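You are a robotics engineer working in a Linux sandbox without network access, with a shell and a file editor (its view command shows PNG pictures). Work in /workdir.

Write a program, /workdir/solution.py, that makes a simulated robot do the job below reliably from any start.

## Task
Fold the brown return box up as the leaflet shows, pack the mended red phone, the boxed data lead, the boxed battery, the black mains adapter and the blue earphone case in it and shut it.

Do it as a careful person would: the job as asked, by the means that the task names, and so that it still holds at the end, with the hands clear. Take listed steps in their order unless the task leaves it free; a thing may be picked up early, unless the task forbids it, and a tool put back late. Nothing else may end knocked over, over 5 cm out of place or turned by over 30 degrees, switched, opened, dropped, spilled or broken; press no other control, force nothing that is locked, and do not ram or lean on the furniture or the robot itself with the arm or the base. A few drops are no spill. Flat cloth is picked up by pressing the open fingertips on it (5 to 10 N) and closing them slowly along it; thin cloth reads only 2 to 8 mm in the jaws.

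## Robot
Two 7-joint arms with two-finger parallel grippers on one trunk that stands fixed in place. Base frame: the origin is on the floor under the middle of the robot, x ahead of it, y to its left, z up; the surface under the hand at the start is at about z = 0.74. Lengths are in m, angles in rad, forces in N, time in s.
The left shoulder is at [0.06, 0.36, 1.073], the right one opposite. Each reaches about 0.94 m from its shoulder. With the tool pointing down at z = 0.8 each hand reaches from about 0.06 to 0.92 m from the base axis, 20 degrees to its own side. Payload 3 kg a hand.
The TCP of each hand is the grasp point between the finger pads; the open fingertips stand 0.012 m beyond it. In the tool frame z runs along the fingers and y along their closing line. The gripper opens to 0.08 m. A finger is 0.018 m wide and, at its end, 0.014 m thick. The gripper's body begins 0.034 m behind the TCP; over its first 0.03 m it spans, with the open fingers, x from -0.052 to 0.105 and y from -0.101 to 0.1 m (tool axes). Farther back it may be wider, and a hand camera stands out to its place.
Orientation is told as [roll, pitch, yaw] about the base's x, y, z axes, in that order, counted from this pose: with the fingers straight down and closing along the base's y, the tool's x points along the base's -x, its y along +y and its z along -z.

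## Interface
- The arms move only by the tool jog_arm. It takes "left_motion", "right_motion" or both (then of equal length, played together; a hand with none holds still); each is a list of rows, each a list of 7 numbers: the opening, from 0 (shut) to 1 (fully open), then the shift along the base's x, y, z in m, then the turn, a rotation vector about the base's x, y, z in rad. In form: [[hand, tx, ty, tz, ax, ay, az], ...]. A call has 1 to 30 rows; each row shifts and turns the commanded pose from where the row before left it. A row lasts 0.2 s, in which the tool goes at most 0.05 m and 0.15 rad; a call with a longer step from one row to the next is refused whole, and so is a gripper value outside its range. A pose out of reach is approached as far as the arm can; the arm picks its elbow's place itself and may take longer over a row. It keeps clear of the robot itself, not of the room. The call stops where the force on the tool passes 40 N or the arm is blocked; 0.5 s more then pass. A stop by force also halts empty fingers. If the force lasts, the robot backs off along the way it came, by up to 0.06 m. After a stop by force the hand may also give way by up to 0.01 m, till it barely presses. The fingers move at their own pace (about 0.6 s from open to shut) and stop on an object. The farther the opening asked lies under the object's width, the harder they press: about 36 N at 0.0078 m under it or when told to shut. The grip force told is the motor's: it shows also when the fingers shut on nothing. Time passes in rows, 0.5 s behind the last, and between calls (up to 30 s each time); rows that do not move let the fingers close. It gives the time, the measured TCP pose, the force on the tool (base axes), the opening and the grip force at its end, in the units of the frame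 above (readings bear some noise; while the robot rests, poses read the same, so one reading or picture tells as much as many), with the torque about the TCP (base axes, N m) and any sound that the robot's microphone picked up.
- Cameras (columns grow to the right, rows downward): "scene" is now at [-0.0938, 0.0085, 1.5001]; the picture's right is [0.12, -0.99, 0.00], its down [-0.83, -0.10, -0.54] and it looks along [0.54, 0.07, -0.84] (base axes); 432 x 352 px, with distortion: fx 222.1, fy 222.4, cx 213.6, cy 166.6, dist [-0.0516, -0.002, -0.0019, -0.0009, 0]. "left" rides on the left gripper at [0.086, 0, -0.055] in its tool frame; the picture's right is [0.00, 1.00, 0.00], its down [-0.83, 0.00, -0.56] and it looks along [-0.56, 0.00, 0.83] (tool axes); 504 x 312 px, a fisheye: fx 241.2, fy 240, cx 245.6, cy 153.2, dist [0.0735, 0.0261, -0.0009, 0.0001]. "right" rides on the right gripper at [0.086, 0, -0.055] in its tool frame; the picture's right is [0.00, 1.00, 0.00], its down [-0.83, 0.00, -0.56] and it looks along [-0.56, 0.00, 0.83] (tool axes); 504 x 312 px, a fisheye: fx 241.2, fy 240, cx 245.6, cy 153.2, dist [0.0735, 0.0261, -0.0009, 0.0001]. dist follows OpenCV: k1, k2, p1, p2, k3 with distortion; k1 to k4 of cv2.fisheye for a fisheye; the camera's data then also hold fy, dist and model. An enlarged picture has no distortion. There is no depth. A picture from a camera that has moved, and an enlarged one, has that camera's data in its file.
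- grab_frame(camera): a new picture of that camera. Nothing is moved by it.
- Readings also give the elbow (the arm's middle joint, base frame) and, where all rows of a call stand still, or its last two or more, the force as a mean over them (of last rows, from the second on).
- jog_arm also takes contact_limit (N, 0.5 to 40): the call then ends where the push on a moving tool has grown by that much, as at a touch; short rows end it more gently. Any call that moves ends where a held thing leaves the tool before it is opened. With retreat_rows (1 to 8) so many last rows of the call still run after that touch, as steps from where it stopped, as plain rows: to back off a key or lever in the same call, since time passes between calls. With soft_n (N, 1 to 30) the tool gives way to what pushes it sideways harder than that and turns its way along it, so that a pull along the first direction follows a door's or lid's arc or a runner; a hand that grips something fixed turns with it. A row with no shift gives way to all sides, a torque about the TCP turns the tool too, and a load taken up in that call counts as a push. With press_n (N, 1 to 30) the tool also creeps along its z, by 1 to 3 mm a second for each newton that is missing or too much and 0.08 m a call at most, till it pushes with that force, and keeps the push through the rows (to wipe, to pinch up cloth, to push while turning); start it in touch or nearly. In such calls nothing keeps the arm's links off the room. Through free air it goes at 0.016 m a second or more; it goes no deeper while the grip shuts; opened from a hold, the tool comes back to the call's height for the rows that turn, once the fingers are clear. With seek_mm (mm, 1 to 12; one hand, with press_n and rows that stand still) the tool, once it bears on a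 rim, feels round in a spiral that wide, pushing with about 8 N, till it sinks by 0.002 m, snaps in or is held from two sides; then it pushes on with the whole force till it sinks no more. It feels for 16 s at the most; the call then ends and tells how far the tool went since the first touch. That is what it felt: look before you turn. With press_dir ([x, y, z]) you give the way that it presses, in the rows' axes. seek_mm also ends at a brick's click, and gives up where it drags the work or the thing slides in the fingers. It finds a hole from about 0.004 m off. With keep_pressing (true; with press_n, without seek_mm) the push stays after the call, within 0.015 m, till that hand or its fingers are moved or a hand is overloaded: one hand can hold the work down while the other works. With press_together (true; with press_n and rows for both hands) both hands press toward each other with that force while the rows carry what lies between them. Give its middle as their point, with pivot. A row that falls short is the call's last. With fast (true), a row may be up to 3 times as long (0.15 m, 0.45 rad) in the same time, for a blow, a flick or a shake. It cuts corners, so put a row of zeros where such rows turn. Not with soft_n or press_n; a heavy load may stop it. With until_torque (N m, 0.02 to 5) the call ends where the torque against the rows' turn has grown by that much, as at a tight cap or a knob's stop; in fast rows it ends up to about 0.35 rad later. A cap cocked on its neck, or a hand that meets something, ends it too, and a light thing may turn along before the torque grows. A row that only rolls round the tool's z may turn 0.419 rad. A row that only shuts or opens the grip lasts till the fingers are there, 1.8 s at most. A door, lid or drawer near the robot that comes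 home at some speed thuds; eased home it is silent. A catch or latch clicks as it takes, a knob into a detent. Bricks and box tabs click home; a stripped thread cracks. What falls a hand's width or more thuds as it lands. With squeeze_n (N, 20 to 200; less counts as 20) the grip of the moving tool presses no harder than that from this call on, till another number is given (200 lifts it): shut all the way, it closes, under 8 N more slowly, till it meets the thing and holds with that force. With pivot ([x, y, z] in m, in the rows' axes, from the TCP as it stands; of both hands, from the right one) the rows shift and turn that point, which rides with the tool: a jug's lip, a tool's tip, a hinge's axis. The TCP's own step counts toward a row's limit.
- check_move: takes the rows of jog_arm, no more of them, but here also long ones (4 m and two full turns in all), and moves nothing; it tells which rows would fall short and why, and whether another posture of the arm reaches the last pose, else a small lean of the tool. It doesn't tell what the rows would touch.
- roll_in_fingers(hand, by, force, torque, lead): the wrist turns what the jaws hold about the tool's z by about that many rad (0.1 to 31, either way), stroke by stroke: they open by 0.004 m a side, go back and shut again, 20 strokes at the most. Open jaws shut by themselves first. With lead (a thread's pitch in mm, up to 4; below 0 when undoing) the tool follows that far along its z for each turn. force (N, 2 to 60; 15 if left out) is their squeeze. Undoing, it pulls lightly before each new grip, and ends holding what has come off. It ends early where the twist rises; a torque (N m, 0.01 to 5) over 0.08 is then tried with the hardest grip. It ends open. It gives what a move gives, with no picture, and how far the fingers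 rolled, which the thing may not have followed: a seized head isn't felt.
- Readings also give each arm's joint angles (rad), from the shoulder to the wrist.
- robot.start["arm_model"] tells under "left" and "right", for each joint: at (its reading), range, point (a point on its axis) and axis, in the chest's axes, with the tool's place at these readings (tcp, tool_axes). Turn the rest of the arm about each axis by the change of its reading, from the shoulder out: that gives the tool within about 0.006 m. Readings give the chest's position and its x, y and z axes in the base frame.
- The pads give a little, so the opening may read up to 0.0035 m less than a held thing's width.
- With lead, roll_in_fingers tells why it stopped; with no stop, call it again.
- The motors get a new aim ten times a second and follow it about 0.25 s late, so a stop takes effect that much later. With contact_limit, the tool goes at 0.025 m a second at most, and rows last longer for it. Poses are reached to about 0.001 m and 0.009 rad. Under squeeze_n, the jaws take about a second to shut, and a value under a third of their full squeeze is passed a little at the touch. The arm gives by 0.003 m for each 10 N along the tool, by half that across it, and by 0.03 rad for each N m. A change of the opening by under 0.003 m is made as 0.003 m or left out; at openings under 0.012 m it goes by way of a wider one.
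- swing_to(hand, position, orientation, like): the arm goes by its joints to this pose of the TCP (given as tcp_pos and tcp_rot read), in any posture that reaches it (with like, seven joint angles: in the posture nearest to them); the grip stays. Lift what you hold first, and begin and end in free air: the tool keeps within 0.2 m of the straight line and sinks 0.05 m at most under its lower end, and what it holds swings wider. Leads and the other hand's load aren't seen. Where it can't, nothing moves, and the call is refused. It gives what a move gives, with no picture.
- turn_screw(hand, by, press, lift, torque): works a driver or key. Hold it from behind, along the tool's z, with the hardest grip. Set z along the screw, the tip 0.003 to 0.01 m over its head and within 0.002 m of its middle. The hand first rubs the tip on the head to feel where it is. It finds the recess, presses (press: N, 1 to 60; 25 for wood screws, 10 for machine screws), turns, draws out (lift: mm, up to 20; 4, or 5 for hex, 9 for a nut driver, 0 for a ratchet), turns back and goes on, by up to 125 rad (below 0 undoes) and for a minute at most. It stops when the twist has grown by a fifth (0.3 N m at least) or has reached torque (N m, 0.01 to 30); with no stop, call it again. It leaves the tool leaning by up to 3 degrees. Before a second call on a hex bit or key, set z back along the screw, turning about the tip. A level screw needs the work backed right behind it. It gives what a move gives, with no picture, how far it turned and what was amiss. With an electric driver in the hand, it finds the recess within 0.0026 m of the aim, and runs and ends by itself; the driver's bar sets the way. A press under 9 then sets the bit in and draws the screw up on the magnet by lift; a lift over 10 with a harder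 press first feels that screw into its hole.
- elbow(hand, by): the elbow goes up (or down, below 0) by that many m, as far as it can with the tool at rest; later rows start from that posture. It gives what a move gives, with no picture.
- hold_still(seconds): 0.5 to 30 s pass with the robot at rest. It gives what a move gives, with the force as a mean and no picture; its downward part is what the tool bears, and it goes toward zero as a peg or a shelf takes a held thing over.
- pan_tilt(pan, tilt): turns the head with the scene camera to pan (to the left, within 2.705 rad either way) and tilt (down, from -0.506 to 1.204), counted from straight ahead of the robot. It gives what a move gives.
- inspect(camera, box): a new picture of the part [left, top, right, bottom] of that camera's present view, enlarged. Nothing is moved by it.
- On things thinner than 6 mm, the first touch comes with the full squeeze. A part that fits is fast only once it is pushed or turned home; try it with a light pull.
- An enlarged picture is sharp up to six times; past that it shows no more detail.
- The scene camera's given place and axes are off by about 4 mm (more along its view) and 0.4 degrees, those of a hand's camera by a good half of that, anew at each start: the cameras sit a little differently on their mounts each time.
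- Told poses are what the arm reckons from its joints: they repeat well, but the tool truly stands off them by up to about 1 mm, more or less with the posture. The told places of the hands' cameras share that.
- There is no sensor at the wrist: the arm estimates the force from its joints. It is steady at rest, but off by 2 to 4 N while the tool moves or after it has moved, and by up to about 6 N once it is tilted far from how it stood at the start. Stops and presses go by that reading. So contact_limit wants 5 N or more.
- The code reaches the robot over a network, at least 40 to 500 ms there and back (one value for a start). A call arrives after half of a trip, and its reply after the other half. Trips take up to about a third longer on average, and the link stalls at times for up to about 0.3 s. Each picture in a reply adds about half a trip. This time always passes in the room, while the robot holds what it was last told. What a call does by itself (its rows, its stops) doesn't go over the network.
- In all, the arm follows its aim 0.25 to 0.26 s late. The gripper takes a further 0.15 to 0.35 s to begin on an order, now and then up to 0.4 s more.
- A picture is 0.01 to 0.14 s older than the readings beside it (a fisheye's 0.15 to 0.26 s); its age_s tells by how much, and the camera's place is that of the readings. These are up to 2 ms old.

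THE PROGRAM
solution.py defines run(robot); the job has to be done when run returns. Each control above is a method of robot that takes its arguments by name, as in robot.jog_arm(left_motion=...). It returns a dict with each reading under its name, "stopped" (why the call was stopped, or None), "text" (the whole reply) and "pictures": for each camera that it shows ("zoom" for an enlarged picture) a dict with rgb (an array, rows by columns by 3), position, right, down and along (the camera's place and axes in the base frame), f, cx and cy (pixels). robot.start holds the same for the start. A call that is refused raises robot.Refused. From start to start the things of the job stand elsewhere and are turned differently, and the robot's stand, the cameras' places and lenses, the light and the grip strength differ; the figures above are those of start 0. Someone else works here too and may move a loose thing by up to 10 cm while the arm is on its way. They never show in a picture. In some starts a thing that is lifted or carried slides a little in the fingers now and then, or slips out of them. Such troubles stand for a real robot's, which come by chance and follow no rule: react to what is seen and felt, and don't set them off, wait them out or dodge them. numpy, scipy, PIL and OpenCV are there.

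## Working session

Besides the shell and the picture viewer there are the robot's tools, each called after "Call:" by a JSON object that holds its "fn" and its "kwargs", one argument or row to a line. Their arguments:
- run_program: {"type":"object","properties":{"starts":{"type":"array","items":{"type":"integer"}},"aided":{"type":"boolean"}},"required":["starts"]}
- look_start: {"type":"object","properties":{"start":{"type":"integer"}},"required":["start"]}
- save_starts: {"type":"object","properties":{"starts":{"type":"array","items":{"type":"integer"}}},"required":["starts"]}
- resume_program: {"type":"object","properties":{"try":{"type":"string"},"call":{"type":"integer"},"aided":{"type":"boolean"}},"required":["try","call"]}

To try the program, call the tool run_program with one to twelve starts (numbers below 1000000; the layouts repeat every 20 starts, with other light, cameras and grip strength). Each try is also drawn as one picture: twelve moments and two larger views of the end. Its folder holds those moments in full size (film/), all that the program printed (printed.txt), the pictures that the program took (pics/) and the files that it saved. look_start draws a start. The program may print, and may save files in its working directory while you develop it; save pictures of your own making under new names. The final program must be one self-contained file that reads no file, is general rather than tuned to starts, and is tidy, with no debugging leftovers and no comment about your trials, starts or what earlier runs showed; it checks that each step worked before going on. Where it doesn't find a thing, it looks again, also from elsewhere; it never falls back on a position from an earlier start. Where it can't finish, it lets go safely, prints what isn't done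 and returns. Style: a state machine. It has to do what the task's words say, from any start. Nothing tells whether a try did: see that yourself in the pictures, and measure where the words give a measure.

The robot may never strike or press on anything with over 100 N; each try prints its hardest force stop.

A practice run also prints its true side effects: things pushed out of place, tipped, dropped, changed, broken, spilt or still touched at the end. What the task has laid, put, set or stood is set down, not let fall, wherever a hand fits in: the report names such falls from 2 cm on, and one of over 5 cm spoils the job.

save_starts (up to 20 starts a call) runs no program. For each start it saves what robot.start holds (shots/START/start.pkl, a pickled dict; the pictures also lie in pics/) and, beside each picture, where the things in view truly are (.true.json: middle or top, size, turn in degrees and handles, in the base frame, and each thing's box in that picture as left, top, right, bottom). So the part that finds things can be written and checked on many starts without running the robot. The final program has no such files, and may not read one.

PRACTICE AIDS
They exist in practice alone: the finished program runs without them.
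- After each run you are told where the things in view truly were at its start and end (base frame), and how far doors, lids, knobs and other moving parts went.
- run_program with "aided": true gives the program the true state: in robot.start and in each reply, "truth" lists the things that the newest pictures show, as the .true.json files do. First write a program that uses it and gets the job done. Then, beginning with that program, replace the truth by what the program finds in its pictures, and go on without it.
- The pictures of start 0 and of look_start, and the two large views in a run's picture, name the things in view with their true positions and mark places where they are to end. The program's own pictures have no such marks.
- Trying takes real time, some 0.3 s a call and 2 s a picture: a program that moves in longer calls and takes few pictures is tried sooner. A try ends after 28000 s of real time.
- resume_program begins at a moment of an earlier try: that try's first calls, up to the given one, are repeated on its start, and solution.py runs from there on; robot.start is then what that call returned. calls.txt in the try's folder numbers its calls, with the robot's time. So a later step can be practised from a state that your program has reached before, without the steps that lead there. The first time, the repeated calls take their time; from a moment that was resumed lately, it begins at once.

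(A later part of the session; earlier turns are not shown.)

```bash
cd /workdir; cat src/b_box.py src/c_vision.py
```

```text
# ---------------------------------------------------------------- the box

CARD = 3.0
SIDE_U, WALL_V, EAR_V, WING_U = 111.5, 91.5, 88.5, 105.5
LID_V, FLAP_V = 153.0, 325.0
WALL, WING, FLAP = 61.5, 55.7, 56.0      # from a panel's crease to its free edge
RIM = 64.0                               # height of the folded walls
SIGN = {"near": -1, "far": 1, "front": -1, "back": 1}


class Panel:
    """One panel of the flat blank, hinged on its parent."""

    def __init__(self, parent, hinge, outward, outline):
        self.parent = parent
        self.hinge = vec(*hinge, CARD / 2)
        self.axis = np.cross(vec(*outward, 0), UP)
        corners = np.array([(u, v, CARD / 2) for u, v in outline])
        if np.cross(corners, np.roll(corners, -1, 0))[:, 2].sum() < 0:
            corners = corners[::-1]
        self.corners = corners
        edges = np.roll(corners, -1, 0) - corners
        lengths = np.linalg.norm(edges, axis=1)
        self.edge_normals = np.cross(edges / lengths[:, None], UP)
        counts = np.round(lengths / 6).astype(int)
        self.points = np.concatenate([corner + np.outer((np.arange(n) + 0.5) / n, edge)
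                                      for corner, edge, n in zip(corners, edges, counts)])
        self.normals = np.repeat(self.edge_normals, counts, 0)

    def covers(self, points):
        return (points @ self.edge_normals.T < (self.corners * self.edge_normals).sum(1)).all(1)


def blank_panels():
    def strip(half, v0, v1):
        return [(-half, v0), (half, v0), (half, v1), (-half, v1)]

    panels = {
        "base": Panel(None, (0, 0), (1, 0), strip(SIDE_U, -WALL_V, WALL_V)),
        "front wall": Panel("base", (0, -WALL_V), (0, -1), strip(113, -WALL_V, -152.7)),
        "wall top": Panel("front wall", (0, -152.7), (0, -1), strip(109, -152.7, -159.5)),
        "inner wall": Panel("wall top", (0, -159.5), (0, -1), [(-109, -159.5), (109, -159.5), (106.5, -219.7), (-106.5, -219.7)]),
        "back wall": Panel("base", (0, WALL_V), (0, 1), strip(111, WALL_V, LID_V)),
        "lid": Panel("back wall", (0, LID_V), (0, 1), strip(WING_U, LID_V, FLAP_V)),
        "flap": Panel("lid", (0, FLAP_V), (0, 1), [(-103.5, FLAP_V), (103.5, FLAP_V), (91, 381), (-91, 381)]),
    }
    wing = [(0, 160), (11.5, 162.5), (23.5, 170.5), (35.5, 183), (46, 200.5), (WING, 220), (WING, 301.5), (0, 322.3)]
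    for side in ("near", "far"):
        s = SIGN[side]
        panels[f"{side} side"] = Panel("base", (s * SIDE_U, 0), (s, 0), [
            (s * u, v) for u, v in [(SIDE_U, -EAR_V), (173, -EAR_V), (173, EAR_V), (SIDE_U, EAR_V)]])
        panels[f"{side} wing"] = Panel("lid", (s * WING_U, 0), (s, 0), [(s * (WING_U + d), v) for d, v in wing])
        for end in ("front", "back"):
            e = SIGN[end]
            panels[f"{side} {end} ear"] = Panel(f"{side} side", (0, e * EAR_V), (0, e), [
                (s * u, e * v) for u, v in [(115, EAR_V), (171, EAR_V), (171, 129), (161, 149), (115, 149)]])
    for name, panel in panels.items():
        joined = [other for key, other in panels.items() if key == panel.parent or other.parent == name]
        panel.cut = ~np.any([other.covers(panel.points + 2 * panel.normals) for other in joined], 0)
    return panels


PANELS = blank_panels()


class Box(Frame):
    """The box's place on the table and the angles of its creases."""

    def __init__(self, x, y, yaw, angles=None):
        super().__init__(x, y, yaw)
        self.angles = dict(angles or dict.fromkeys(PANELS, 0.0))

    def moved(self, x, y, yaw):
        return Box(x, y, yaw, self.angles)

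    def folded(self, angles):
        return Box(self.x, self.y, self.yaw, {**self.angles, **angles})

    def placements(self):
        """For each panel, the rotation and shift that take it from the flat blank to its place."""
        placed = {None: (self.axes, self.origin)}
        for name, panel in PANELS.items():
            rot, shift = placed[panel.parent]
            fold = cv2.Rodrigues(panel.axis * np.radians(self.angles[name]))[0]
            placed[name] = rot @ fold, shift + rot @ (panel.hinge - fold @ panel.hinge)
        del placed[None]
        return placed

    def faces(self, eye):
        """As placements, for that face of each panel which is turned to the eye."""
        return {name: (rot, shift + rot[:, 2] * np.sign((eye - shift - rot @ PANELS[name].hinge) @ rot[:, 2]) * CARD / 2)
                for name, (rot, shift) in self.placements().items()}

    def corners(self):
        return np.concatenate([PANELS[name].corners @ rot.T + shift
                               for name, (rot, shift) in self.placements().items()])


# ---------------------------------------------------------------- seeing

MOUNT_SPREAD = {"scene": [4, 4, 6, 0.4, 0.4, 0.4], "left": [2, 2, 3, 0.25, 0.25, 0.25],
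                "right": [2, 2, 3, 0.25, 0.25, 0.25]}
CARD_WARMTH = 0.175    # by how much (red - blue) / (red + green + blue) of card exceeds that of grey


class View:
    """A picture with its camera; `mount` is the camera's error: a shift and a turn in its own axes."""

    def __init__(self, camera, picture, mount):
        self.camera, self.picture = camera, picture
        self.rgb = picture["rgb"].astype(np.float32)
        self.light = self.rgb.sum(2) + 3
        self.warmth = (self.rgb[..., 0] - self.rgb[..., 2]) / self.light
        self.set_mount(mount)

    def set_mount(self, mount):
        axes = np.array([self.picture[key] for key in ("right", "down", "along")], float).T
        self.eye = np.array(self.picture["position"]) * 1000 - UP * TABLE_Z + axes @ mount[:3]
        self.axes = axes @ cv2.Rodrigues(np.radians(mount[3:]))[0]

    def project(self, points):
        lens = self.picture
        x, y, z = np.moveaxis((points - self.eye) @ self.axes, -1, 0)
        if lens.get("model") == "fisheye":
            radius = np.maximum(np.hypot(x, y), 1e-9)
            angle = np.minimum(np.arctan2(radius, z), 1.5)
            scale = angle * np.polyval([*lens["dist"][::-1], 1], angle ** 2) / radius
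            a, b = x * scale, y * scale
        else:
            a, b = x / z, y / z
            if lens.get("dist") is not None:
                k1, k2, p1, p2, k3 = lens["dist"]
                r2 = a * a + b * b
                gain = np.polyval([k3, k2, k1, 1], r2)
                a, b = (a * gain + 2 * p1 * a * b + p2 * (r2 + 2 * a * a),
                        b * gain + 2 * p2 * a * b + p1 * (r2 + 2 * b * b))
        return np.stack([lens["f"] * a + lens["cx"], lens.get("fy", lens["f"]) * b + lens["cy"]], -1)

    def shows(self, pixels, margin=0):
        return ((pixels >= margin) & (pixels <= np.array(self.light.shape[::-1]) - 1 - margin)).all(-1)

    def plan(self, image, around, half, pitch, height=0):
        """The image as a top view round a place: the rows count along x, the columns along y."""
        ticks = np.arange(-(half // pitch), half // pitch + 1) * pitch
        x, y = np.meshgrid(around.x + ticks, around.y + ticks, indexing="ij")
        return sample(image, self.project(np.stack([x, y, np.full(x.shape, height)], -1)))

    def silhouette(self, box):
        mask = np.zeros(self.light.shape, np.uint8)
        for name, (rot, shift) in box.faces(self.eye).items():
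            fill(mask, self.project(PANELS[name].points @ rot.T + shift))
        return cv2.morphologyEx(mask, cv2.MORPH_CLOSE, np.ones((3, 3), np.uint8))

    def grey_level(self, box):
        """The warmth that grey has in this picture, told from the card."""
        inside = self.warmth[self.silhouette(box) > 0]
        return np.percentile(inside, 60) - CARD_WARMTH if inside.size else 0.0

    def cardness(self, box):
        """+1 where the picture has the card's colour, -1 where it hasn't."""
        return np.clip((self.warmth - self.grey_level(box) - 0.1) / 0.04, -1, 1)


def sample(image, pixels):
    pixels = np.asarray(pixels, np.float32)
    grid = pixels if pixels.ndim == 3 else pixels[None]
    values = cv2.remap(image, grid[..., 0], grid[..., 1], cv2.INTER_LINEAR)
    return values if pixels.ndim == 3 else values[0]


def fill(mask, pixels, value=1):
    cv2.fillPoly(mask, [np.round(np.clip(pixels, -4000, 4000) * 16).astype(np.int32)], value, shift=4)


def best_match(plans, around, pitch, yaws, stencils, reach):
    """The frame within `reach` of `around` at which stencils(yaw), one for each plan, fit best, and its score."""
    middle = len(plans[0]) // 2
    span = min(middle, int(reach // pitch))
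    window = slice(middle - span, middle + span + 1)
    best = None, -np.inf
    for yaw in yaws:
        scores = sum(cv2.filter2D(plan, -1, stencil, borderType=cv2.BORDER_CONSTANT)[window, window]
                     for plan, stencil in zip(plans, stencils(yaw)))
        if scores.max() > best[1]:
            row, column = np.unravel_index(scores.argmax(), scores.shape)
            best = Frame(around.x + (row - span) * pitch, around.y + (column - span) * pitch, yaw), scores.max()
    return best


def mean_stencil(mask):
    return (mask / mask.sum()).astype(np.float32)


def band_round(mask, cells):
    return cv2.dilate(mask, cv2.getStructuringElement(cv2.MORPH_ELLIPSE, (2 * cells + 1, 2 * cells + 1))) - mask


def ramp(values, low, high):
    return np.clip((values - low) / (high - low), 0, 1).astype(np.float32)


def search_box(view, box, reach, yaws, pitch=5):
    """A rough place of the box within `reach` of the given one."""
    cells = 430 // pitch
    plan = view.plan(ramp(view.warmth, -0.02, 0.16), box, reach + 400, pitch)

    def stencils(yaw):
        mask = np.zeros((2 * cells + 1, 2 * cells + 1), np.uint8)
        for name, (rot, shift) in box.moved(box.x, box.y, yaw).placements().items():
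            rays = PANELS[name].corners @ rot.T + shift - view.eye
            on_table = view.eye - rays * view.eye[2] / rays[:, 2:]
            fill(mask, (on_table - box.origin)[:, 1::-1] / pitch + cells)
        return [mean_stencil(mask) - mean_stencil(band_round(mask, 4))]

    place, _ = best_match([plan], box, pitch, yaws, stencils, reach)
    return box.moved(place.x, place.y, place.yaw)


class Outline:
    """The points of the box's silhouette in a view, and where the picture shows them."""

    def __init__(self, view, box, reach):
        self.view = view
        mask = view.silhouette(box).astype(np.float32)
        self.points, normals = {}, []
        for name, (rot, shift) in box.faces(view.eye).items():
            panel = PANELS[name]
            points = panel.points @ rot.T + shift
            pixels = view.project(points)
            along = view.project(points + np.cross(UP, panel.normals) @ rot.T) - pixels
            normal = along[:, ::-1] * (1, -1) / np.linalg.norm(along, axis=1)[:, None]
            normal *= np.sign(((view.project(points + panel.normals @ rot.T) - pixels) * normal).sum(1))[:, None]
            keep = view.shows(pixels, reach + 2) & (sample(mask, pixels - 3 * normal) > 0.9)
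            for distance in (2.5, 5):
                keep &= sample(mask, pixels + distance * normal) < 0.1
            self.points[name] = panel.points[keep]
            normals.append(normal[keep])
        self.normals = np.concatenate(normals)
        self.seen = self.pixels(box)
        self.found = np.zeros(len(self.seen), bool)
        if len(self.seen):
            self._find_edges(box, reach)

    def _find_edges(self, box, reach):
        view = self.view
        offsets = np.arange(-reach - 2, reach + 2.1, 0.5)
        across = self.seen[:, None] + offsets[:, None] * self.normals[:, None]
        tint = (view.warmth - view.grey_level(box)) * view.light
        profile = cv2.GaussianBlur(sample(tint, across), (7, 1), 1.2)
        fall = profile[:, :-4] - profile[:, 4:]
        peak = (fall * (1 - 0.3 * np.abs(offsets[2:-2]) / reach))[:, 2:-2].argmax(1) + 2
        rows, near = np.arange(len(fall))[:, None], peak[:, None] + np.arange(-2, 3)
        weights = np.maximum(fall[rows, near] - 0.5 * fall[rows, peak[:, None]], 1e-6)
        self.seen = self.seen + self.normals * ((weights * offsets[near + 2]).sum(1) / weights.sum(1))[:, None]
        card = view.cardness(box)
        self.found = sample(card, self.seen - 3 * self.normals) - sample(card, self.seen + 3 * self.normals) > 0.8

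    def pixels(self, box):
        return self.view.project(np.concatenate([self.points[name] @ rot.T + shift
                                                 for name, (rot, shift) in box.faces(self.view.eye).items()]))

    def errors(self, box):
        return ((self.pixels(box) - self.seen) * self.normals).sum(1)[self.found]


def fit_box(views, box, loose=(), mounts=None, reaches=(10, 5, 3)):
    """Fit the box's place, the `loose` creases and, if given, the cameras' mounts to the silhouettes.

    Returns the box and the share of its silhouettes that the pictures bear out.
    """
    cameras = list(mounts or ())
    start = np.r_[box.x, box.y, box.yaw, [box.angles[name] for name in loose], np.zeros(6 * len(cameras))]
    spread = np.concatenate([[50, 50, 20], [3] * len(loose), *(MOUNT_SPREAD[camera] for camera in cameras)])

    def apply(values):
        for camera, mount in zip(cameras, values[3 + len(loose):].reshape(-1, 6)):
            mounts[camera] = mount
            for view in views:
                if view.camera == camera:
                    view.set_mount(mount)
        return box.moved(*values[:3]).folded(dict(zip(loose, values[3:])))

    def residuals(values):
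        trial = apply(values)
        errors = np.concatenate([outline.errors(trial) for outline in outlines])
        return np.r_[0.5 * np.sign(errors) * np.sqrt(np.log1p(errors ** 2)), (values - start) / spread]

    values = start
    for reach in reaches:
        outlines = [Outline(view, apply(values), reach) for view in views]
        values = least_squares(residuals, values, x_scale=spread, max_nfev=12).x
    box = apply(values)
    borne_out = sum((np.abs(outline.errors(box)) < 1.5).sum() for outline in outlines)
    return box, borne_out / max(1, sum(len(outline.found) for outline in outlines))


def cut_edges(view, box):
    """The pixels of those cut edges of the card that face the camera and aren't hidden."""
    placed = box.placements()
    points = np.concatenate([PANELS[name].points[PANELS[name].cut] @ rot.T + shift
                             for name, (rot, shift) in placed.items()])
    normals = np.concatenate([PANELS[name].normals[PANELS[name].cut] @ rot.T for name, (rot, _) in placed.items()])
    rays = view.eye - points
    rays /= np.linalg.norm(rays, axis=1)[:, None]
    clear = (rays * normals).sum(1) > 0.25
    for name, (rot, shift) in placed.items():
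        origins, ways = (points - shift) @ rot, rays @ rot
        distance = (CARD / 2 - origins[:, 2]) / (ways[:, 2] + 1e-9)
        clear &= (distance < 4) | ~PANELS[name].covers(origins + distance[:, None] * ways)
    return view.project(points[clear])


def measure_crease(view, box, name, angles):
    """Of the given angles of one crease, that which explains the card's area and its dark cut edges best."""
    card = view.cardness(box)
    kernel = np.ones((5, 5), np.uint8)
    bright = cv2.morphologyEx(view.light, cv2.MORPH_CLOSE, kernel)
    dark = cv2.GaussianBlur((1 - view.light / bright) * (cv2.dilate(card, kernel) > 0), (0, 0), 1)

    def score(angle):
        trial = box.folded({name: angle})
        return card[view.silhouette(trial) > 0].sum() + 150 * (sample(dark, cut_edges(view, trial)) - 0.06).sum()

    return float(max(angles, key=score))
```

```bash
cd /workdir; cat src/d_bench.py; cat lib.py; cat /tmp/dev_survey.py; cat t_goods.py
```

```text
# ---------------------------------------------------------------- the bench and the goods

LEAFLET_WIDTH = 420
TRAY_LENGTH, TRAY_WIDTH, TRAY_FLOOR, TRAY_RIM = 340, 140, 4.0, 9.0


class Good:
    """One of the things to pack: its size, the coloured patches of its top and its place in the box."""

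    def __init__(self, size, patches, berth, is_round=False):
        self.length, self.width, self.height = size
        self.patches, self.berth, self.is_round = patches, berth, is_round


GOODS = {
    "red phone": Good((102, 43, 16), [("red", (-51, 8, -21.5, 21.5))], (-44, -34)),
    "data lead": Good((72, 42, 17), [("blue", (-36, 36, 8, 21)), ("white", (-36, 36, -21, 8))], (54, -34)),
    "battery": Good((66, 46, 16), [("yellow", (-33, 33, -23, 9)), ("black", (-33, 33, 9, 23))], (-64, 38)),
    "mains adapter": Good((44, 36, 20), [("black", (-22, 22, -18, 18))], (11, 38)),
    "earphone case": Good((48, 48, 18), [("blue", (-24, 24, -24, 24))], (75, 40), is_round=True),
}


def rectangle(cells, pitch, yaw, u0, u1, v0, v1, is_round=False, shift=(0, 0)):
    """A mask of a rectangle, or of the circle in it, turned by yaw round the mask's middle."""
    mask = np.zeros((2 * cells + 1, 2 * cells + 1), np.uint8)
    corners = [(u0, v0, 0), (u1, v0, 0), (u1, v1, 0), (u0, v1, 0)]
    if is_round:
        corners = [(u1 * cos(angle), v1 * sin(angle), 0) for angle in range(0, 360, 15)]
    fill(mask, Frame(*shift, yaw).point(corners)[:, 1::-1] / pitch + cells)
    return mask


def greenness(view):
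    return ramp((view.rgb[..., 1] - view.rgb[..., 0]) / view.light, 0.05, 0.12)


def find_leaflet(view, around, pitch=3):
    """The x of the nearest corner of the leaflet's foot, or None."""
    plan = view.plan(np.log(view.rgb.min(2) + 10), around, 450, pitch)
    plan = cv2.morphologyEx(plan, cv2.MORPH_CLOSE, np.ones((1, 130 // pitch), np.uint8))
    half, cells = LEAFLET_WIDTH / 2, 250 // pitch
    parts = [(1.0, (2, 14, -half, half)), (0.6, (14, 80, -half, half)), (-1.0, (-14, -2, -half, half)),
             (-0.3, (2, 40, half + 25, half + 45)), (-0.3, (2, 40, -half - 45, -half - 25))]

    def stencils(yaw):
        return [sum(weight * mean_stencil(rectangle(cells, pitch, yaw, *span)) for weight, span in parts)]

    foot, score = best_match([plan - plan.mean()], around, pitch, np.arange(-30, 31, 1.5), stencils, 280)
    return foot.x - half * abs(sin(foot.yaw)) if score > 0.5 else None


def find_table_edge(view, around, pitch=4):
    """The x at which the green table top begins."""
    share = view.plan(greenness(view), around, 480, pitch).mean(1)
    return around.x - 480 + pitch * np.argmax(share > 0.3 * share.max())


def find_tray(view, around, pitch=2):
    """The tray's frame, found by the lines of its rim, or None."""
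    shade = cv2.GaussianBlur(view.plan(np.log(view.light), around, 300, pitch, TRAY_RIM / 2), (0, 0), 0.8)
    plans = [ramp(np.abs(cv2.Sobel(shade, cv2.CV_32F, *order)), 0, 0.6) for order in ((1, 0), (0, 1))]
    plans.append(view.plan(greenness(view), around, 300, pitch))
    a, b = TRAY_LENGTH / 2, TRAY_WIDTH / 2

    def stencils(yaw):
        def part(*span):
            return mean_stencil(rectangle(200 // pitch, pitch, yaw, *span))
        return [part(-a, a, b - 3, b + 1) + part(-a, a, -b - 1, -b + 3),
                (part(a - 3, a + 1, -b, b) + part(-a - 1, -a + 3, -b, b)) / 2, -3 * part(-a, a, -b, b)]

    tray, score = best_match(plans, around, pitch, range(-20, 21, 2), stencils, 80)
    return tray if score > 1 else None


def colour_plans(view, around, half, pitch, height):
    """Top views that tell, from 0 to 1, how far each place has each colour."""
    usable = np.ones(view.light.shape, np.float32)
    if view.camera != "scene":
        usable[int(0.68 * len(usable)):] = 0      # the fingers are there
    usable = view.plan(usable, around, half, pitch, height) > 0.99
    rgb = view.plan(view.rgb, around, half, pitch, height)
    red, green, blue = np.moveaxis(rgb, -1, 0)
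    light = rgb.sum(2) + 15
    grey = np.where(usable, light, np.median(light[usable]) if usable.any() else 15) / 3.1
    shade = grey / cv2.medianBlur(grey.astype(np.uint8), 2 * int(60 / pitch) + 1)
    plain = ramp(np.ptp(rgb, axis=2) / light, 0.16, 0.09)
    plans = {"red": ramp((red - green) / light, 0.16, 0.3) * ramp((green - blue) / light, 0.12, 0.05),
             "yellow": ramp((green - blue) / light, 0.16, 0.26) * ramp((red - green) / light, 0.25, 0.18),
             "blue": ramp((blue - red) / light, 0.15, 0.3) * ramp((blue - green) / light, 0, 0.04),
             "white": ramp(shade, 1.1, 1.45) * plain,
             "black": ramp(shade, 0.75, 0.5) * plain}
    plans["bold"] = np.maximum.reduce([plans["red"], plans["yellow"], plans["blue"]])
    return {name: plan * usable for name, plan in plans.items()}


def find_good(view, good, around, reach):
    """The frame of a good within `reach` of a place, with u along its length, or None."""
    colours = [colour for colour, _ in good.patches]
    whole = (-good.length / 2, good.length / 2, -good.width / 2, good.width / 2, good.is_round)
    yaws = [0] if good.is_round else range(0, 360, 10)
    for pitch in (3, 1):
        cells = int((good.length / 2 + 40) / pitch)
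        foot = (view.eye[:2] - around.origin[:2]) * good.height / view.eye[2]

        def stencils(yaw):
            outline = np.maximum.reduce([rectangle(cells, pitch, yaw, *whole, shift=foot * k) for k in (0, 0.5, 1)])
            band = mean_stencil(band_round(outline, 7 // pitch))
            patches = [mean_stencil(rectangle(cells, pitch, yaw, *span, good.is_round)) for _, span in good.patches]
            return [(patch - band) / len(patches) for patch in patches] + [-band]

        plans = colour_plans(view, around, reach + cells * pitch, pitch, TRAY_FLOOR + good.height)
        around, score = best_match([plans[colour] for colour in colours + ["bold"]], around, pitch, yaws, stencils, reach)
        yaws, reach = [0] if good.is_round else around.yaw + np.arange(-8, 9), 14
    around.score = score
    return around if score > 0.45 else None
import numpy as np, cv2, pickle, re
from scipy.spatial.transform import Rotation as Rot, Slerp
np.set_printoptions(precision=4,suppress=True,linewidth=200)
R0=np.diag([-1.,1,-1])
rad=np.radians
def rx(a): return Rot.from_rotvec([rad(a),0,0]).as_matrix()
def ry(a): return Rot.from_rotvec([0,rad(a),0]).as_matrix()
def rz(a): return Rot.from_rotvec([0,0,rad(a)]).as_matrix()
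def A(*x): return np.array(x,float)
def S(a): return np.sin(rad(a))
def C(a): return np.cos(rad(a))
HANDS=('left','right')
class Bot:
    def __init__(s,robot):
        s.robot=robot; s.T={}; s.take(robot.start)
        if not hasattr(s,'r'): s.wait()
        s.op={h:min(1,round(s.r[h+'_width']/0.08,2)) for h in HANDS}
        s.cmd={h:(s.pos(h),s.rot(h)) for h in HANDS}
        s.cam=None; s.frame((0.45,0.2),0)
    def take(s,r):
        if 'left_tcp_pos' in r: s.r=r
        for t in r.get('truth') or []: s.T[t['name'].replace('brown return box ','')]=t
        s.last=r
        extra=[l[:150] for l in r['text'].split('\n') if not re.match(r'(left_|right_|chest|head|clock|taken|stops so|\w+ joints allow)',l) and 'times; it has' not in l and 'as much as was asked' not in l]
        if extra: print('  TEXT',extra)
        return r
    def pos(s,h): return np.array(s.r[h+'_tcp_pos'])
    def rot(s,h): return Rot.from_euler('xyz',s.r[h+'_tcp_rot']).as_matrix()@R0
    def force(s,h): return np.array(s.r[h+'_force'])
    def sync(s,h): s.cmd[h]=(s.pos(h),s.rot(h))
    def rows(s,paths,step=0.04,turn=0.13):
        cur={h:s.cmd[h] for h in paths}; out={h:[] for h in paths}
        for k in range(max(len(p) for p in paths.values())):
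            n=1; seg={}
            for h in paths:
                w=paths[h][min(k,len(paths[h])-1)]; p=cur[h][0] if w[0] is None else np.array(w[0],float); R=cur[h][1] if len(w)<2 or w[1] is None else w[1]
                if len(w)>2 and w[2] is not None: s.op[h]=w[2]
                d=p-cur[h][0]; v=Rot.from_matrix(R@cur[h][1].T).as_rotvec()
                n=max(n,int(np.ceil(np.linalg.norm(d)/step)),int(np.ceil(np.linalg.norm(v)/turn))); seg[h]=(d,v); cur[h]=(p,R)
            for h in paths: out[h]+=[[float(s.op[h]),*map(float,seg[h][0]/n),*map(float,seg[h][1]/n)]]*n
        return out
    def send(s,rows,**kw):
        r=s.take(s.robot.jog_arm(**{h+'_motion':v for h,v in rows.items()},**kw))
        for h,v in rows.items():
            p,R=s.cmd[h]; m=re.search(r'in row (\d+)',r['stopped'] or '')
            for i,x in enumerate(v):
                x=np.array(x)
                if m and i==int(m.group(1))-1:
                    d=x[1:4]; 
                    if d@d>0: p=p+d*((s.pos(h)-p)@d)/(d@d)
                    break
                p=p+x[1:4]; R=Rot.from_rotvec(x[4:]).as_matrix()@R
            s.cmd[h]=(p,R)
            if r['stopped'] and 'as much as was asked' not in r['stopped'] or 'press_n' in kw or 'soft_n' in kw: s.sync(h)
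            elif np.linalg.norm(s.pos(h)-p)>0.012: print('  SHORT',h,s.pos(h)-p); s.sync(h); r['stopped']='short'
        return r
    def move(s,left=None,right=None,step=0.04,turn=0.13,**kw):
        paths={h:p for h,p in(('left',left),('right',right)) if p is not None}
        rows=s.rows(paths,step,turn); n=len(next(iter(rows.values())))
        for i in range(0,n,30):
            r=s.send({h:v[i:i+30] for h,v in rows.items()},**kw)
            if r['stopped']: break
        if r['stopped'] and 'as much as was asked' not in r['stopped'] and 'held thing' not in r['stopped']: s.q(); raise SystemExit
        return r
    def go(s,h,p=None,R=None,op=None,**kw): return s.move(**{h:[(p,R,op)]},**kw)
    def path(s,h,w,**kw): return s.move(**{h:w},**kw)
    def jog(s,h,rows,**kw): return s.send({h:[[s.op[h],*map(float,x)] for x in rows]},**kw)
    def snap(s,c='scene'): return s.take(s.robot.grab_frame(camera=c))['pictures'][c]
    def zoom(s,box,c='scene'): return s.take(s.robot.inspect(camera=c,box=[int(b) for b in box]))['pictures']['zoom']
    def wait(s,t=0.5): return s.take(s.robot.hold_still(seconds=t))
    def frame(s,c=None,yaw=None):
        if c is None:
            b=s.T['brown return box']; yaw=b['yaw']; c=b['centre']
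        s.c=A(*c[:2],0.74); s.yaw=yaw; s.Q=rz(yaw)
    def W(s,u,v,z): return s.c+s.Q@A(u,v,z)
    def B(s,p): return s.Q.T@(np.array(p)-s.c)
    def show(s,tag,h=None):
        t=''
        for k in ([h] if h else HANDS): t+=f" {k[0]} {np.round(s.B(s.pos(k))*1000,1)} e{np.round(s.Q.T@(s.pos(k)-s.cmd[k][0])*1000,1)} F{np.round(s.Q.T@s.force(k),1)} w{s.r[k+'_width']}"
        print(f"{tag} t={s.r['clock']}",re.sub(r' +',' ',t))
    def angles(s):
        tr=s.last.get('truth') or []
        b=[t for t in tr if t['name']=='brown return box']
        print('     ',{t['name'][17:]:t['now'] for t in tr if 'now' in t and abs(t['now'])>0.4},[(t['centre'],t['yaw'],t['tilt']) for t in b])
    def view(s,X,half=60):
        if s.cam is None: s.cam=s.robot.start['pictures'].get('scene') or s.snap()
        p=s.cam
        X=np.array(X)-p['position']; u=p['f']*(X@p['right'])/(X@p['along'])+p['cx']; v=p['f']*(X@p['down'])/(X@p['along'])+p['cy']
        z=s.zoom([max(0,u-half),max(0,v-half*.81),u+half,v+half*.81]); s.angles(); return z
    def M(s,u,v,z): return s.W(u/1000,v/1000,z/1000)
    def ori(s,cam,lean=0,roll=0):
        # cam: direction of the camera side in the box frame (deg); lean: away from the camera side; roll about the horizontal camera direction
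        return s.Q@rz(cam-180)@rx(-roll)@ry(lean)@R0
    def here(s,h): return s.B(s.cmd[h][0])*1000
    def hold(s,h,u,v,R,op=0,n=25,z=15.2):
        s.go(h,s.M(u,v,z+8),R,op,step=0.015); f0=s.force(h)
        s.go(h,s.M(u,v,z-4),step=0.003)
        for k in range(2):
            f=s.force(h)-f0; s.go(h,s.cmd[h][0]+A(f[0]/5000,f[1]/5000,(f[2]-n)/3600),step=0.003)
        s.show('hold',h)
    def fix(s):
        t=s.T['brown return box']; yaw=t['yaw']
        tr={x['name'][17:]:x for x in s.last.get('truth') or []}
        for k in ('lid flap','lid','back wall'):
            if 'pivot' in tr.get(k,{}) and 'brown return box'[17:] in tr:
                d=np.array(tr[k]['pivot'][:2])-t['centre'][:2]; yaw=np.degrees(np.arctan2(-d[0],d[1])); break
        s.frame(t['centre'],yaw); print('frame',s.c,round(yaw,2))
    def arc(s,hinge,n,a,rr,half=12.5,off=1.5,drop=12.3):
        n=A(*n,0); z=A(0,0,1)
        return A(*hinge,1.5)+rr*(C(a)*n+S(a)*z)+off*(S(a)*n-C(a)*z)+half*n+drop*z
    def P(s,h,pts,**kw): return s.path(h,[(s.M(*p),) for p in pts],**kw)
    def now(s,k): return s.T[k]['now']
    def lift(s,h,hinge,n,r,R,half=12.5,top=45,N=7,release=True,a0=0):
        n3=A(*n,0); M=lambda p:s.M(*p); Z=A(0,0,1)
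        e=s.arc(hinge,n,a0,r,half); e[2]=12.2+0.8
        s.go(h,M(e+n3*7+Z*14),R,0,step=0.02); s.go(h,M(e+n3*7-Z*4),step=0.004); s.show('table',h)
        zz=lambda: s.B(s.pos(h))[2]*1000
        zt=np.clip(zz(),11,13.5)+0.9; e[2]=zt
        s.go(h,M(e+n3*7+Z*0.5),step=0.004)
        for k in (5,3):
            e[2]-=0.8*(zz()-zt); s.go(h,M(e+n3*k),step=0.002); s.show('appr',h)
        f0=s.force(h); push=lambda: (s.force(h)-f0)@s.Q@n3
        for k in range(9):
            e[2]-=0.6*(zz()-zt); p=e-n3*1.5*k; s.go(h,M(p),step=0.002)
            if push()>N-1: break
        s.show(f'edge {k} f={push():.1f}',h); d=(s.B(s.pos(h))*1000-e)@n3
        p=p-r*(C(a0)*n3+Z*S(a0)); rr=r; log=[]
        for aa in ((2,4),(7,10),(14,18),(23,28),(34,40,top)):
            rr-=np.clip((N+1-push())/5,-0.5,1.5)
            s.P(h,[p+rr*(C(a)*n3+Z*S(a)) for a in a0+A(*aa)*(top-a0)/top],step=0.008); log.append(round(push(),1))
        print('  push',np.array(log),rr-r); s.angles()
        if not release: return d
        s.P(h,[p+(r+7)*(C(top)*n3+Z*S(top)),p+n3*(r+8)+Z*S(top)*r]); s.angles()
        return d
    def over(s,h,hg,n,r,tops,rr=48,half=12.5,fmax=22):
        w=[s.arc(hg,n,0,r,half)+A(*n,0)*6+A(0,0,30),s.arc(hg,n,0,r,half)+A(*n,0)*4+A(0,0,6)]
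        w+=[s.arc(hg,n,a,r,half)+A(0,0,-(r-rr)) for a in range(20,91,10)]
        w+=[s.arc(hg,n,a,rr,half) for a in range(100,tops[0],10)]
        s.P(h,w,step=0.015)
        for a in tops:
            s.P(h,[s.arc(hg,n,a,rr,half)],step=0.005); s.show(f'fold{a}',h); s.angles()
            if s.force(h)[2]>fmax: break
        s.P(h,[s.arc(hg,n,a,rr,half) for a in range(a-10,89,-15)]+[s.arc(hg,n,75,r,half),s.arc(hg,n,75,r,half)+A(0,0,40)],step=0.015); s.angles()
    def up(s,h,z=130):
        p=s.here(h); s.go(h,s.M(p[0],p[1],z))
    def q(s): print('   q',[s.r[h+'_joint angles'] for h in HANDS])
    def park(s,*hs):
        s.move(**{h:[(s.M(*s.here(h)[:2],140),)] for h in hs})
        s.move(**{h:[(A(0.42,0.55 if h=='left' else -0.25,1.0),rz(-s.yaw)@s.ori(135 if h=='left' else -135))] for h in hs})
    def look(s,v=0,half=70):
        s.view(s.M(0,v,0),half); s.fix()
    def rowto(s,h,p,R,p0=None,Q=None):
        if p0 is None: p0,Q=s.cmd[h]
        return [0.0,*map(float,p-p0),*map(float,Rot.from_matrix(R@Q.T).as_rotvec())]
    def ear(s,h,su,sv,R,pin=0.11,roll=4):
        M=lambda i,o,z: s.M(su*(111.5-i),sv*(88.5+o),z)
        Rr=s.Q@ry(su*roll)@s.Q.T@R; g=32; O=-g-6; I=g+6
        s.path(h,[(M(-42-O,50,110),Rr,0.8),(M(-42-O,50,38),)],step=0.02)
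        s.path(h,[(M(-22-O,51,37),),(M(-5-O,51,37),)],step=0.008); s.angles()
        for aa in ((5,12),(20,30),(40,50,60,75,90,105)):
            s.path(h,[(M(51*S(a)-O,51*C(a),min(47,37+a*0.2)),) for a in aa],step=0.008); s.angles()
            if np.linalg.norm(s.force(h))>10: raise SystemExit
        s.path(h,[(M(49-O,20,48),),(M(42-O,55,48),),(M(34-I,55,46),R)],step=0.02); s.angles()
        s.path(h,[(M(49*S(a)-I,49*C(a),45),) for a in (55,75,90,105,122)],step=0.01); s.angles()
        s.go(h,M(2,-25,44),op=pin,squeeze_n=20); s.wait(0.6); s.show('pinch',h); s.angles()
        s.go(h,op=0.8); s.path(h,[(M(6,0,48),),(M(6,22,50),),(M(6,22,110),)],step=0.015); s.angles()
    def angles(s):
        tr=s.last.get('truth') or []
        b=[t for t in tr if t['name']=='brown return box']
        old=getattr(s,'old',{}); now={''.join(w[0] for w in t['name'][17:].split()):t['now'] for t in tr if 'now' in t}
        print('     ',' '.join(f'{k}={v}' for k,v in now.items() if abs(v-old.get(k,0))>0.7),*[(*t['centre'][:2],t['yaw'],t['tilt']) for t in b if t['centre']!=old.get('c')])
        s.old={**old,**{k:v for k,v in now.items() if abs(v-old.get(k,0))>0.7},'c':b[0]['centre'] if b else None}
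    def shift(s,x,y,yaw=0,h='right',su=-1):
        R=s.ori(-90 if h=='right' else 90); M=s.M
        s.path(h,[(M(su*116,0,110),R,0.6),(M(su*113,0,50),)],step=0.025); s.go(h,op=0,squeeze_n=20); s.wait(0.8)
        c=M(su*1.5,0,0); y0=s.yaw; s.frame((x,y),yaw)
        s.go(h,s.M(su*111.5,0,50),rz(yaw-y0)@R,step=0.012,turn=0.03); s.show('slid',h)
        s.go(h,op=0.6); s.park(h); s.look(0,80)
    def chain(s,t1,ph,r):
        d=lambda a:A(-C(a),S(a)); a=t1+ph
        return A(0,1.5)+61.2*d(t1)+6.8*d(t1+max(ph/2,ph-14))+r*d(a)+1.5*d(a-90)
    def rollover(s,h,u,L=63.5):
        def T(t1,ph,op,drop=13):
            a=t1+ph
            p=s.chain(t1,ph,L)-A(0,drop) if a<90 else s.chain(t1,ph,L-drop)
            return (s.M(u,-91.5+p[0]-12.5-op/2,max(p[1],2)+12.2),None,op/80)
        for w in (((14,20,0),(16,32,0),(17,45,0),(19,60,0),(22,70,0),(28,74,0)),((32,74,14),(36,74,18),(41,74,22),(46,74,26),(52,72,30),(58,70,34),(64,68,38),(70,66,42)),((75,64,46),(80,62,46),(88,62,46)),((89,72,46),(89,82,46))):
            s.path(h,[T(*x) for x in w],step=0.008); s.show(f'a{w[-1]}',h); s.angles()
    def upright(s,h,su,v=90,roll=8):
        R=s.Q@ry(su*roll)@s.Q.T@s.ori(90); M=s.M
        def T(th):
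            z=1.5+59.5*S(th)+40*C(th); i=40*S(th)-59.5*C(th)
            c=A(su*(111.5-i),v,z)
            return M(*(c-ry(su*roll)@A(su*78,0,35.3)))
        s.path(h,[(T(75)+A(0,0,0.02),R,0),(T(75)+A(0,0,0.003),)],step=0.02)
        for th in (82,88,92):
            s.go(h,T(th),step=0.004); s.show(f'up{th}'); s.angles()
        s.path(h,[(T(85)+A(0,0,0.003),),(T(80)+A(0,0,0.02),)],step=0.01); s.angles()
    def pinch(s,h,u):
        R=s.cmd[h][1]
        for op,z in ((46,58),(43,47),(36,38),(30,30),(36,22),(26,22),(0,22)):
            s.go(h,s.M(u,-93.5+max(op,20)/2,z+12.2),op=op/80,step=0.004,squeeze_n=200)
        s.wait(0.5); s.show(f'{op} {z}',h); s.angles()
        RL=s.ori(179,0,12); s.hold('left',-10,78,RL,0,z=17.3,n=15)
        for ro in (3,6,9,12,15):
            w=s.r[h+'_width']*1000
            s.go(h,s.M(*(A(u,-93.5,22)+rx(ro)@A(0,w/2,12.2))),s.Q@rx(ro)@s.Q.T@R,turn=0.03); s.show(f'roll{ro}'); s.angles()
            if s.r[h+'_width']<0.012: break
        s.go(h,s.M(u,-88,34.2),R,turn=0.03); s.show('back',h); s.angles()
        s.view(s.M(0,-80,30),30)
        s.go(h,op=0.5); s.wait(); s.angles()
    def shift2(s,x,y,yaw=0):
        R=s.ori(180); M=s.M; h='right'
        s.path(h,[(M(0,-88,120),R,0.5),(M(0,-88,50),)],step=0.025); s.go(h,op=0,squeeze_n=20); s.wait(0.6)
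        y0=s.yaw; s.frame((x,y),yaw)
        s.go(h,s.M(0,-88,50),rz(yaw-y0)@R,step=0.012,turn=0.03); s.show('slid',h)
        s.go(h,op=0.5); s.park(h); s.look(100,90)
    def lidpt(s,be,tl,tf=0,r=0,L=172):
        d=lambda a:A(C(a),S(a))
        return A(91.5,1.5)+61.5*d(be)+L*d(be+tl)+r*d(be+tl+tf)
    def lidang(s):
        s.view(s.M(0,120,60),25)
    def lidang(s):
        s.view(s.M(0,60,70),30)
        tr={x['name'][17:]:x for x in s.last.get('truth') or []}
        if 'lid' in tr and '' in tr:
            p=(np.array(tr['lid']['pivot'])-tr['']['centre'])*1000; print('        beta',round(np.degrees(np.arctan2(p[2],p[1]-91.5))))
    def lidang(s): s.view(s.M(0,60,70),30)
    def swing(s,h,p,R,like):
        s.take(s.robot.swing_to(hand=h,position=[float(x) for x in p],orientation=[float(x) for x in Rot.from_matrix(R@R0.T).as_euler('xyz')],like=like)); s.sync(h); s.go(h,p,R); s.q()
import pickle
def run(robot):
    arms=Arms(robot); log=[]; T={}
    def keep(tag,r):
        for k,p in r['pictures'].items(): log.append((tag,k,p,r.get('truth')))
        for t in r.get('truth') or []: T[t['name']]=t
        return r
    def zoom(tag,X,half):
        p=robot.start['pictures']['scene']; X=(np.array(X)+UP*740)/1000-p['position']; u=p['f']*(X@p['right'])/(X@p['along'])+p['cx']; v=p['f']*(X@p['down'])/(X@p['along'])+p['cy']
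        keep(tag,robot.inspect(camera='scene',box=[int(x) for x in (max(0,u-half),max(0,v-half*.81),u+half,v+half*.81)]))
    keep('start',robot.start)
    arms.park(height=290); print([arms.reading[h+'_joint angles'] for h in HANDS])
    keep('scene',robot.grab_frame(camera='scene'))
    b=T['brown return box']; box=Frame(b['centre'][0]*1000,b['centre'][1]*1000,b['yaw'])
    zoom('bench',(600,150,0),125)
    zoom('blank',box.point((0,80,0)),88)
    for h,v in (('left',100),('right',-100)):
        c=box.point((0,v,0))
        for az in (180,0):
            arms.travel(260,**{h:BASE.at(c+vec(20*cos(az),0,260),BASE.tool(az,14),80)}); arms.wait()
            keep(f'{h}{az}',robot.grab_frame(camera=h)); print(h,az,T['brown return box']['centre'],arms.reading[h+'_joint angles'])
        if h=='right' and 'boxed battery' in T:
            c=np.array(T['boxed battery']['centre'])*1000; c[2]=0
            zoom('tray',c,40)
            arms.travel(260,right=BASE.at(c+vec(0,20,170),BASE.tool(270,10),80)); arms.wait()
            keep('tray',robot.grab_frame(camera=h))
        arms.park(h,height=260); print(arms.reading[h+'_joint angles'])
    zoom('blank',box.point((0,80,0)),88)
    pickle.dump(log,open('log.pkl','wb'))
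import glob,pickle,sys,time
exec(''.join(open(f).read() for f in sorted(glob.glob('src/[a-d]_*.py'))))
from vis import montage
ims=[]
TN={'red phone':'mended red phone','data lead':'boxed data lead','battery':'boxed battery','mains adapter':'black mains adapter','earphone case':'blue earphone case'}
for d in sys.argv[1:]:
    L=pickle.load(open(d+'/log.pkl','rb')); T={t['name']:t for l in L for t in l[3]}
    mounts={c:np.zeros(6) for c in MOUNT_SPREAD}
    V=lambda tag,i=0:[View('scene' if k=='zoom' else k,p,mounts['scene' if k=='zoom' else k]) for t,k,p,_ in L if t==tag][i]
    b=search_box(V('bench'),Box(520,180,0),250,range(-60,61,3))
    views=[V(t) for t in ('blank','left180','left0','right180','right0')]
    b,q=fit_box(views[:1],b); b,q=fit_box(views,b,mounts=mounts,reaches=(10,5,3,3)); print(b.x,b.y,b.yaw,q)
    v=V('bench'); print(find_leaflet(v,Frame(b.x+200,b.y)),find_table_edge(v,Frame(b.x,0)))
    G={}
    for n,g in GOODS.items():
        t0=time.time(); G[n]=f=find_good(v,g,Frame(b.x,b.y-330),280); t1=time.time()-t0
        h=find_good(V('tray',1),g,f,120) if f else None
        s=lambda f:f and (vec(f.x,f.y)-np.array(T[TN[n]]['centre'][:2])*1000).round(1).tolist()+[f.yaw,round(float(f.score),2)]
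        print(n,s(f),s(h),round(t1,1))
    t=find_tray(v,Frame(*np.mean([f.origin[:2] for f in G.values() if f],0))); print(t and (t.x,t.y,t.yaw),T['grey goods tray']['centre'])
    v=V('tray',1)
    ims.append(v.plan(v.rgb,Frame(t.x,t.y),190,0.5,22).astype(np.uint8)[:,200:560])
montage(ims,'v/m.png',2)
```

```bash
cd /workdir; ls runs/049_start0 runs/034_start0 runs/050_start2; cat mk.sh last.sh mont.py; cat vis.py | head -60; ls /tmp/*.py; nproc; free -g
```

```text
runs/034_start0:
calls.txt
film
film.png
pics
printed.txt
solution.py

runs/049_start0:
calls.txt
film
film.png
pics
printed.txt
solution.py

runs/050_start2:
calls.txt
film
film.png
log.pkl
pics
printed.txt
solution.py
#!/bin/bash
cat /workdir/lib.py - > /workdir/solution.py
#!/bin/bash
ls -d /workdir/runs/* | sort -V | tail -1
import sys,glob,re
from vis import montage
run=sys.argv[1]; n=int(sys.argv[2]); cols=int(sys.argv[3]) if len(sys.argv)>3 else 3
p=sorted(glob.glob(f'runs/{run}*/pics/*.png'),key=lambda x:int(x.split('/')[-1].split('_')[0]))[-n:]
montage(p,'v/m.png',cols)
import numpy as np, cv2, json
from PIL import Image
def load(path):
    d=json.load(open(path.replace('.png','.json')))
    d['rgb']=np.array(Image.open(path).convert('RGB'))
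    return d
def project(p,X):
    X=np.asarray(X,float)-np.array(p['position'])
    x=X@np.array(p['right']); y=X@np.array(p['down']); z=X@np.array(p['along'])
    fy=p.get('fy',p['f']); m=p.get('model')
    if m=='fisheye':
        r=np.hypot(x,y); th=np.arctan2(r,z); k=p['dist']
        t=th*(1+k[0]*th**2+k[1]*th**4+k[2]*th**6+k[3]*th**8)
        s=t/np.maximum(r,1e-12); a,b=x*s,y*s
    else:
        a,b=x/z,y/z
        if m=='radial':
            k1,k2,p1,p2,k3=p['dist']; r2=a*a+b*b; g=1+k1*r2+k2*r2*r2+k3*r2**3
            a,b=a*g+2*p1*a*b+p2*(r2+2*a*a),b*g+p1*(r2+2*b*b)+2*p2*a*b
    return np.stack([p['f']*a+p['cx'],fy*b+p['cy']],-1)
def ortho(p,c,yaw,ur,vr,z,res=0.0005):
    # rows: +u up ; columns: +v left
    u=np.arange(ur[1],ur[0],-res); v=np.arange(vr[1],vr[0],-res)
    U,V=np.meshgrid(u,v,indexing='ij')
    X=np.stack([c[0]+U*np.cos(yaw)-V*np.sin(yaw),c[1]+U*np.sin(yaw)+V*np.cos(yaw),np.full_like(U,z)],-1)
    q=project(p,X).astype(np.float32)
    return cv2.remap(p['rgb'],q[...,0],q[...,1],cv2.INTER_CUBIC)
def montage(paths,out,cols=3,w=None,labels=True):
    ims=[Image.open(p).convert('RGB') if isinstance(p,str) else Image.fromarray(p) for p in paths]
    if w: ims=[im.resize((w,int(im.size[1]*w/im.size[0])),Image.LANCZOS) for im in ims]
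    W=max(i.size[0] for i in ims); H=max(i.size[1] for i in ims)
    M=Image.new('RGB',(W*cols,H*((len(ims)+cols-1)//cols)))
    from PIL import ImageDraw
    for j,im in enumerate(ims):
        if labels and isinstance(paths[j],str): ImageDraw.Draw(im).text((3,3),paths[j].split('/')[-1][:-4],fill=(255,255,0))
        M.paste(im,((j%cols)*W,(j//cols)*H))
    M.save(out)
/tmp/dev_survey.py
2
               total        used        free      shared  buff/cache   available
Mem:               3           0           3           0           0           3
Swap:              0           0           0
```

```bash
cd /workdir; python3 t_goods.py runs/050_start2 runs/050_start7; cat shots/0/pics/*scene*.true.json 2>/dev/null | head -c 3000; ls shots/0 shots/0/pics
```

```text
521.3953449254229 263.6828629030713 -9.321407492059205 0.9555403556771546
703.0433454538936 301.39534492542293
red phone [-1.6, -0.3, np.int64(269), 0.93] [-2.6, -1.3, np.int64(266), 0.72] 0.3
data lead [0.4, -0.3, np.int64(270), 0.61] [-1.6, -0.3, np.int64(270), 0.67] 0.3
battery None None 0.6
mains adapter [-2.6, 8.7, np.int64(90), 0.77] [-2.6, 2.7, np.int64(90), 0.73] 0.3
earphone case [-0.6, -0.3, 0, 0.81] [-1.6, -0.3, 0, 0.88] 0.0
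(np.float64(508.14534492542293), np.float64(-94.06713709692872), 0) [0.508, -0.093, 0.744]
582.8396137162563 200.5249224255595 32.76292099748089 0.9074475777295734
831.342454571603 402.8396137162563
red phone [-1.2, -1.5, np.int64(269), 0.95] [-4.2, -0.5, np.int64(270), 0.68] 0.3
data lead [0.8, -1.5, np.int64(270), 0.55] [-1.2, 0.5, np.int64(270), 0.61] 0.3
battery [3.8, -1.5, np.int64(273), 0.49] [0.8, -0.5, np.int64(271), 0.6] 0.6
mains adapter [-15.2, 8.5, np.int64(89), 0.81] [-1.2, 12.5, np.int64(89), 0.69] 0.3
earphone case [1.8, -1.5, 0, 0.71] [-1.2, -0.5, 0, 0.8] 0.0
(np.float64(606.8396137162563), np.float64(-147.6750775744405), 0) [0.608, -0.143, 0.744]
{"time_s": 0.0, "things": [{"name": "brown return box", "centre": [0.434, 0.16, 0.741], "size": [0.223, 0.183, 0.003], "yaw": 3.0, "tilt": 0, "foot_top_z": [0.74, 0.743], "box": [165, 135, 216, 182]}, {"name": "mended red phone", "centre": [0.329, -0.192, 0.752], "size": [0.102, 0.043, 0.016], "yaw": -90.0, "tilt": 0, "foot_top_z": [0.744, 0.76], "box": [264, 180, 293, 194]}, {"name": "brown return box inside", "top": [0.434, 0.162, 0.743], "size": [0.196, 0.146], "yaw": 3.0}, {"name": "boxed data lead", "centre": [0.404, -0.174, 0.752], "size": [0.072, 0.042, 0.017], "yaw": -90.0, "tilt": 0, "foot_top_z": [0.744, 0.761], "box": [264, 164, 284, 176]}, {"name": "boxed battery", "centre": [0.478, -0.212, 0.752], "size": [0.066, 0.046, 0.016], "yaw": -90.0, "tilt": 0, "foot_top_z": [0.744, 0.76], "box": [274, 150, 291, 162]}, {"name": "black mains adapter", "centre": [0.549, -0.168, 0.754], "size": [0.06, 0.036, 0.02], "yaw": -90.0, "tilt": 0, "foot_top_z": [0.744, 0.764], "box": [264, 136, 279, 146]}, {"name": "blue earphone case", "centre": [0.599, -0.23, 0.753], "size": [0.048, 0.048, 0.018], "yaw": -90.0, "tilt":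 0, "foot_top_z": [0.744, 0.762], "box": [280, 129, 291, 139]}, {"name": "box leaflet", "centre": [0.789, 0.08, 0.873], "size": [0.42, 0.193, 0.265], "yaw": -89.0, "tilt": 0, "foot_top_z": [0.74, 1.005], "box": [174, 44, 274, 118]}, {"name": "grey goods tray", "centre": [0.461, -0.192, 0.744], "size": [0.14, 0.34, 0.009], "yaw": -90.0, "tilt": 0, "foot_top_z": [0.74, 0.749], "box": [259, 127, 298, 199]}, {"name": "white charging lead", "centre": [0.567, -0.31, 0.742], "corners": [[0.511, -0.287, 0.742], [0.514, -0.337, 0.742], [0.647, -0.336, 0.744], [0.647, -0.284, 0.744]], "top_z": 0.744, "box": [294, 129, 313, 155]}, {"name": "brown return box right side", "centre": [0.576, 0.167, 0.741], "moves": "turns", "axis": [0.05, -1.0, 0.0], "pivot": [0.545, 0.165, 0.741], "now": 0.0, "shut_open": [90.0, 0.0], "box": [175, 125, 216, 137]}, {"name": "black charging lead", "centre": [0.567, -0.434, 0.742], "corners": [[0.512, -0.411, 0.742], [0.514, -0.461, 0.742], [0.647, -0.46, 0.744], [0.647, -0.408, 0.744]], "top_z": 0.744, "box": [323, 132, 342, 159]}, {"name": "brown return box right front ear", "centre": [0.581, 0.049, 0.741], "handles": [[0.578, 0.026, 0.741]], "moves": "turns", "axis": [-1.0, -0.05, 0.0], "pivot": [0.581, 0.079, 0.741], "now": -0.0, "shut_open": [90.0, 0.0], "box": [216, 127, 229, 138]}, {"name": "small flat plug", "centre": [0.666, -0.284, 0.744], "size": [0.012, 0.008, 0.042], "yaw": -90.0, "tilt": 90, "foot_top_z": [0.74, 0.748]}, {"name": "wide plug", "centre": [0.667, -0.336, 0.744], "size": [0.016, 0.009, 0.044], "yaw": -90.0, "tilt": 90, "foot_top_z": [0.74, 0.749]}, {"name": "brown return box right back ear", "centre": [0.57, 0.284, 0.741], "handles": [[0.565, 0.306, 0.741]], "moves": "turns", "axis": [1.0, 0.05, 0.0], "pivot": [0.573, 0.255, 0.741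], "now": 0.0, "shut_open": [90.0, 0.0], "box": [163, 124, 177, 1shots/0:
pics
start.pkl

shots/0/pics:
000_left.json
000_left.png
000_left.true.json
000_right.json
000_right.png
000_right.true.json
000_scene.json
000_scene.png
000_scene.true.json
```

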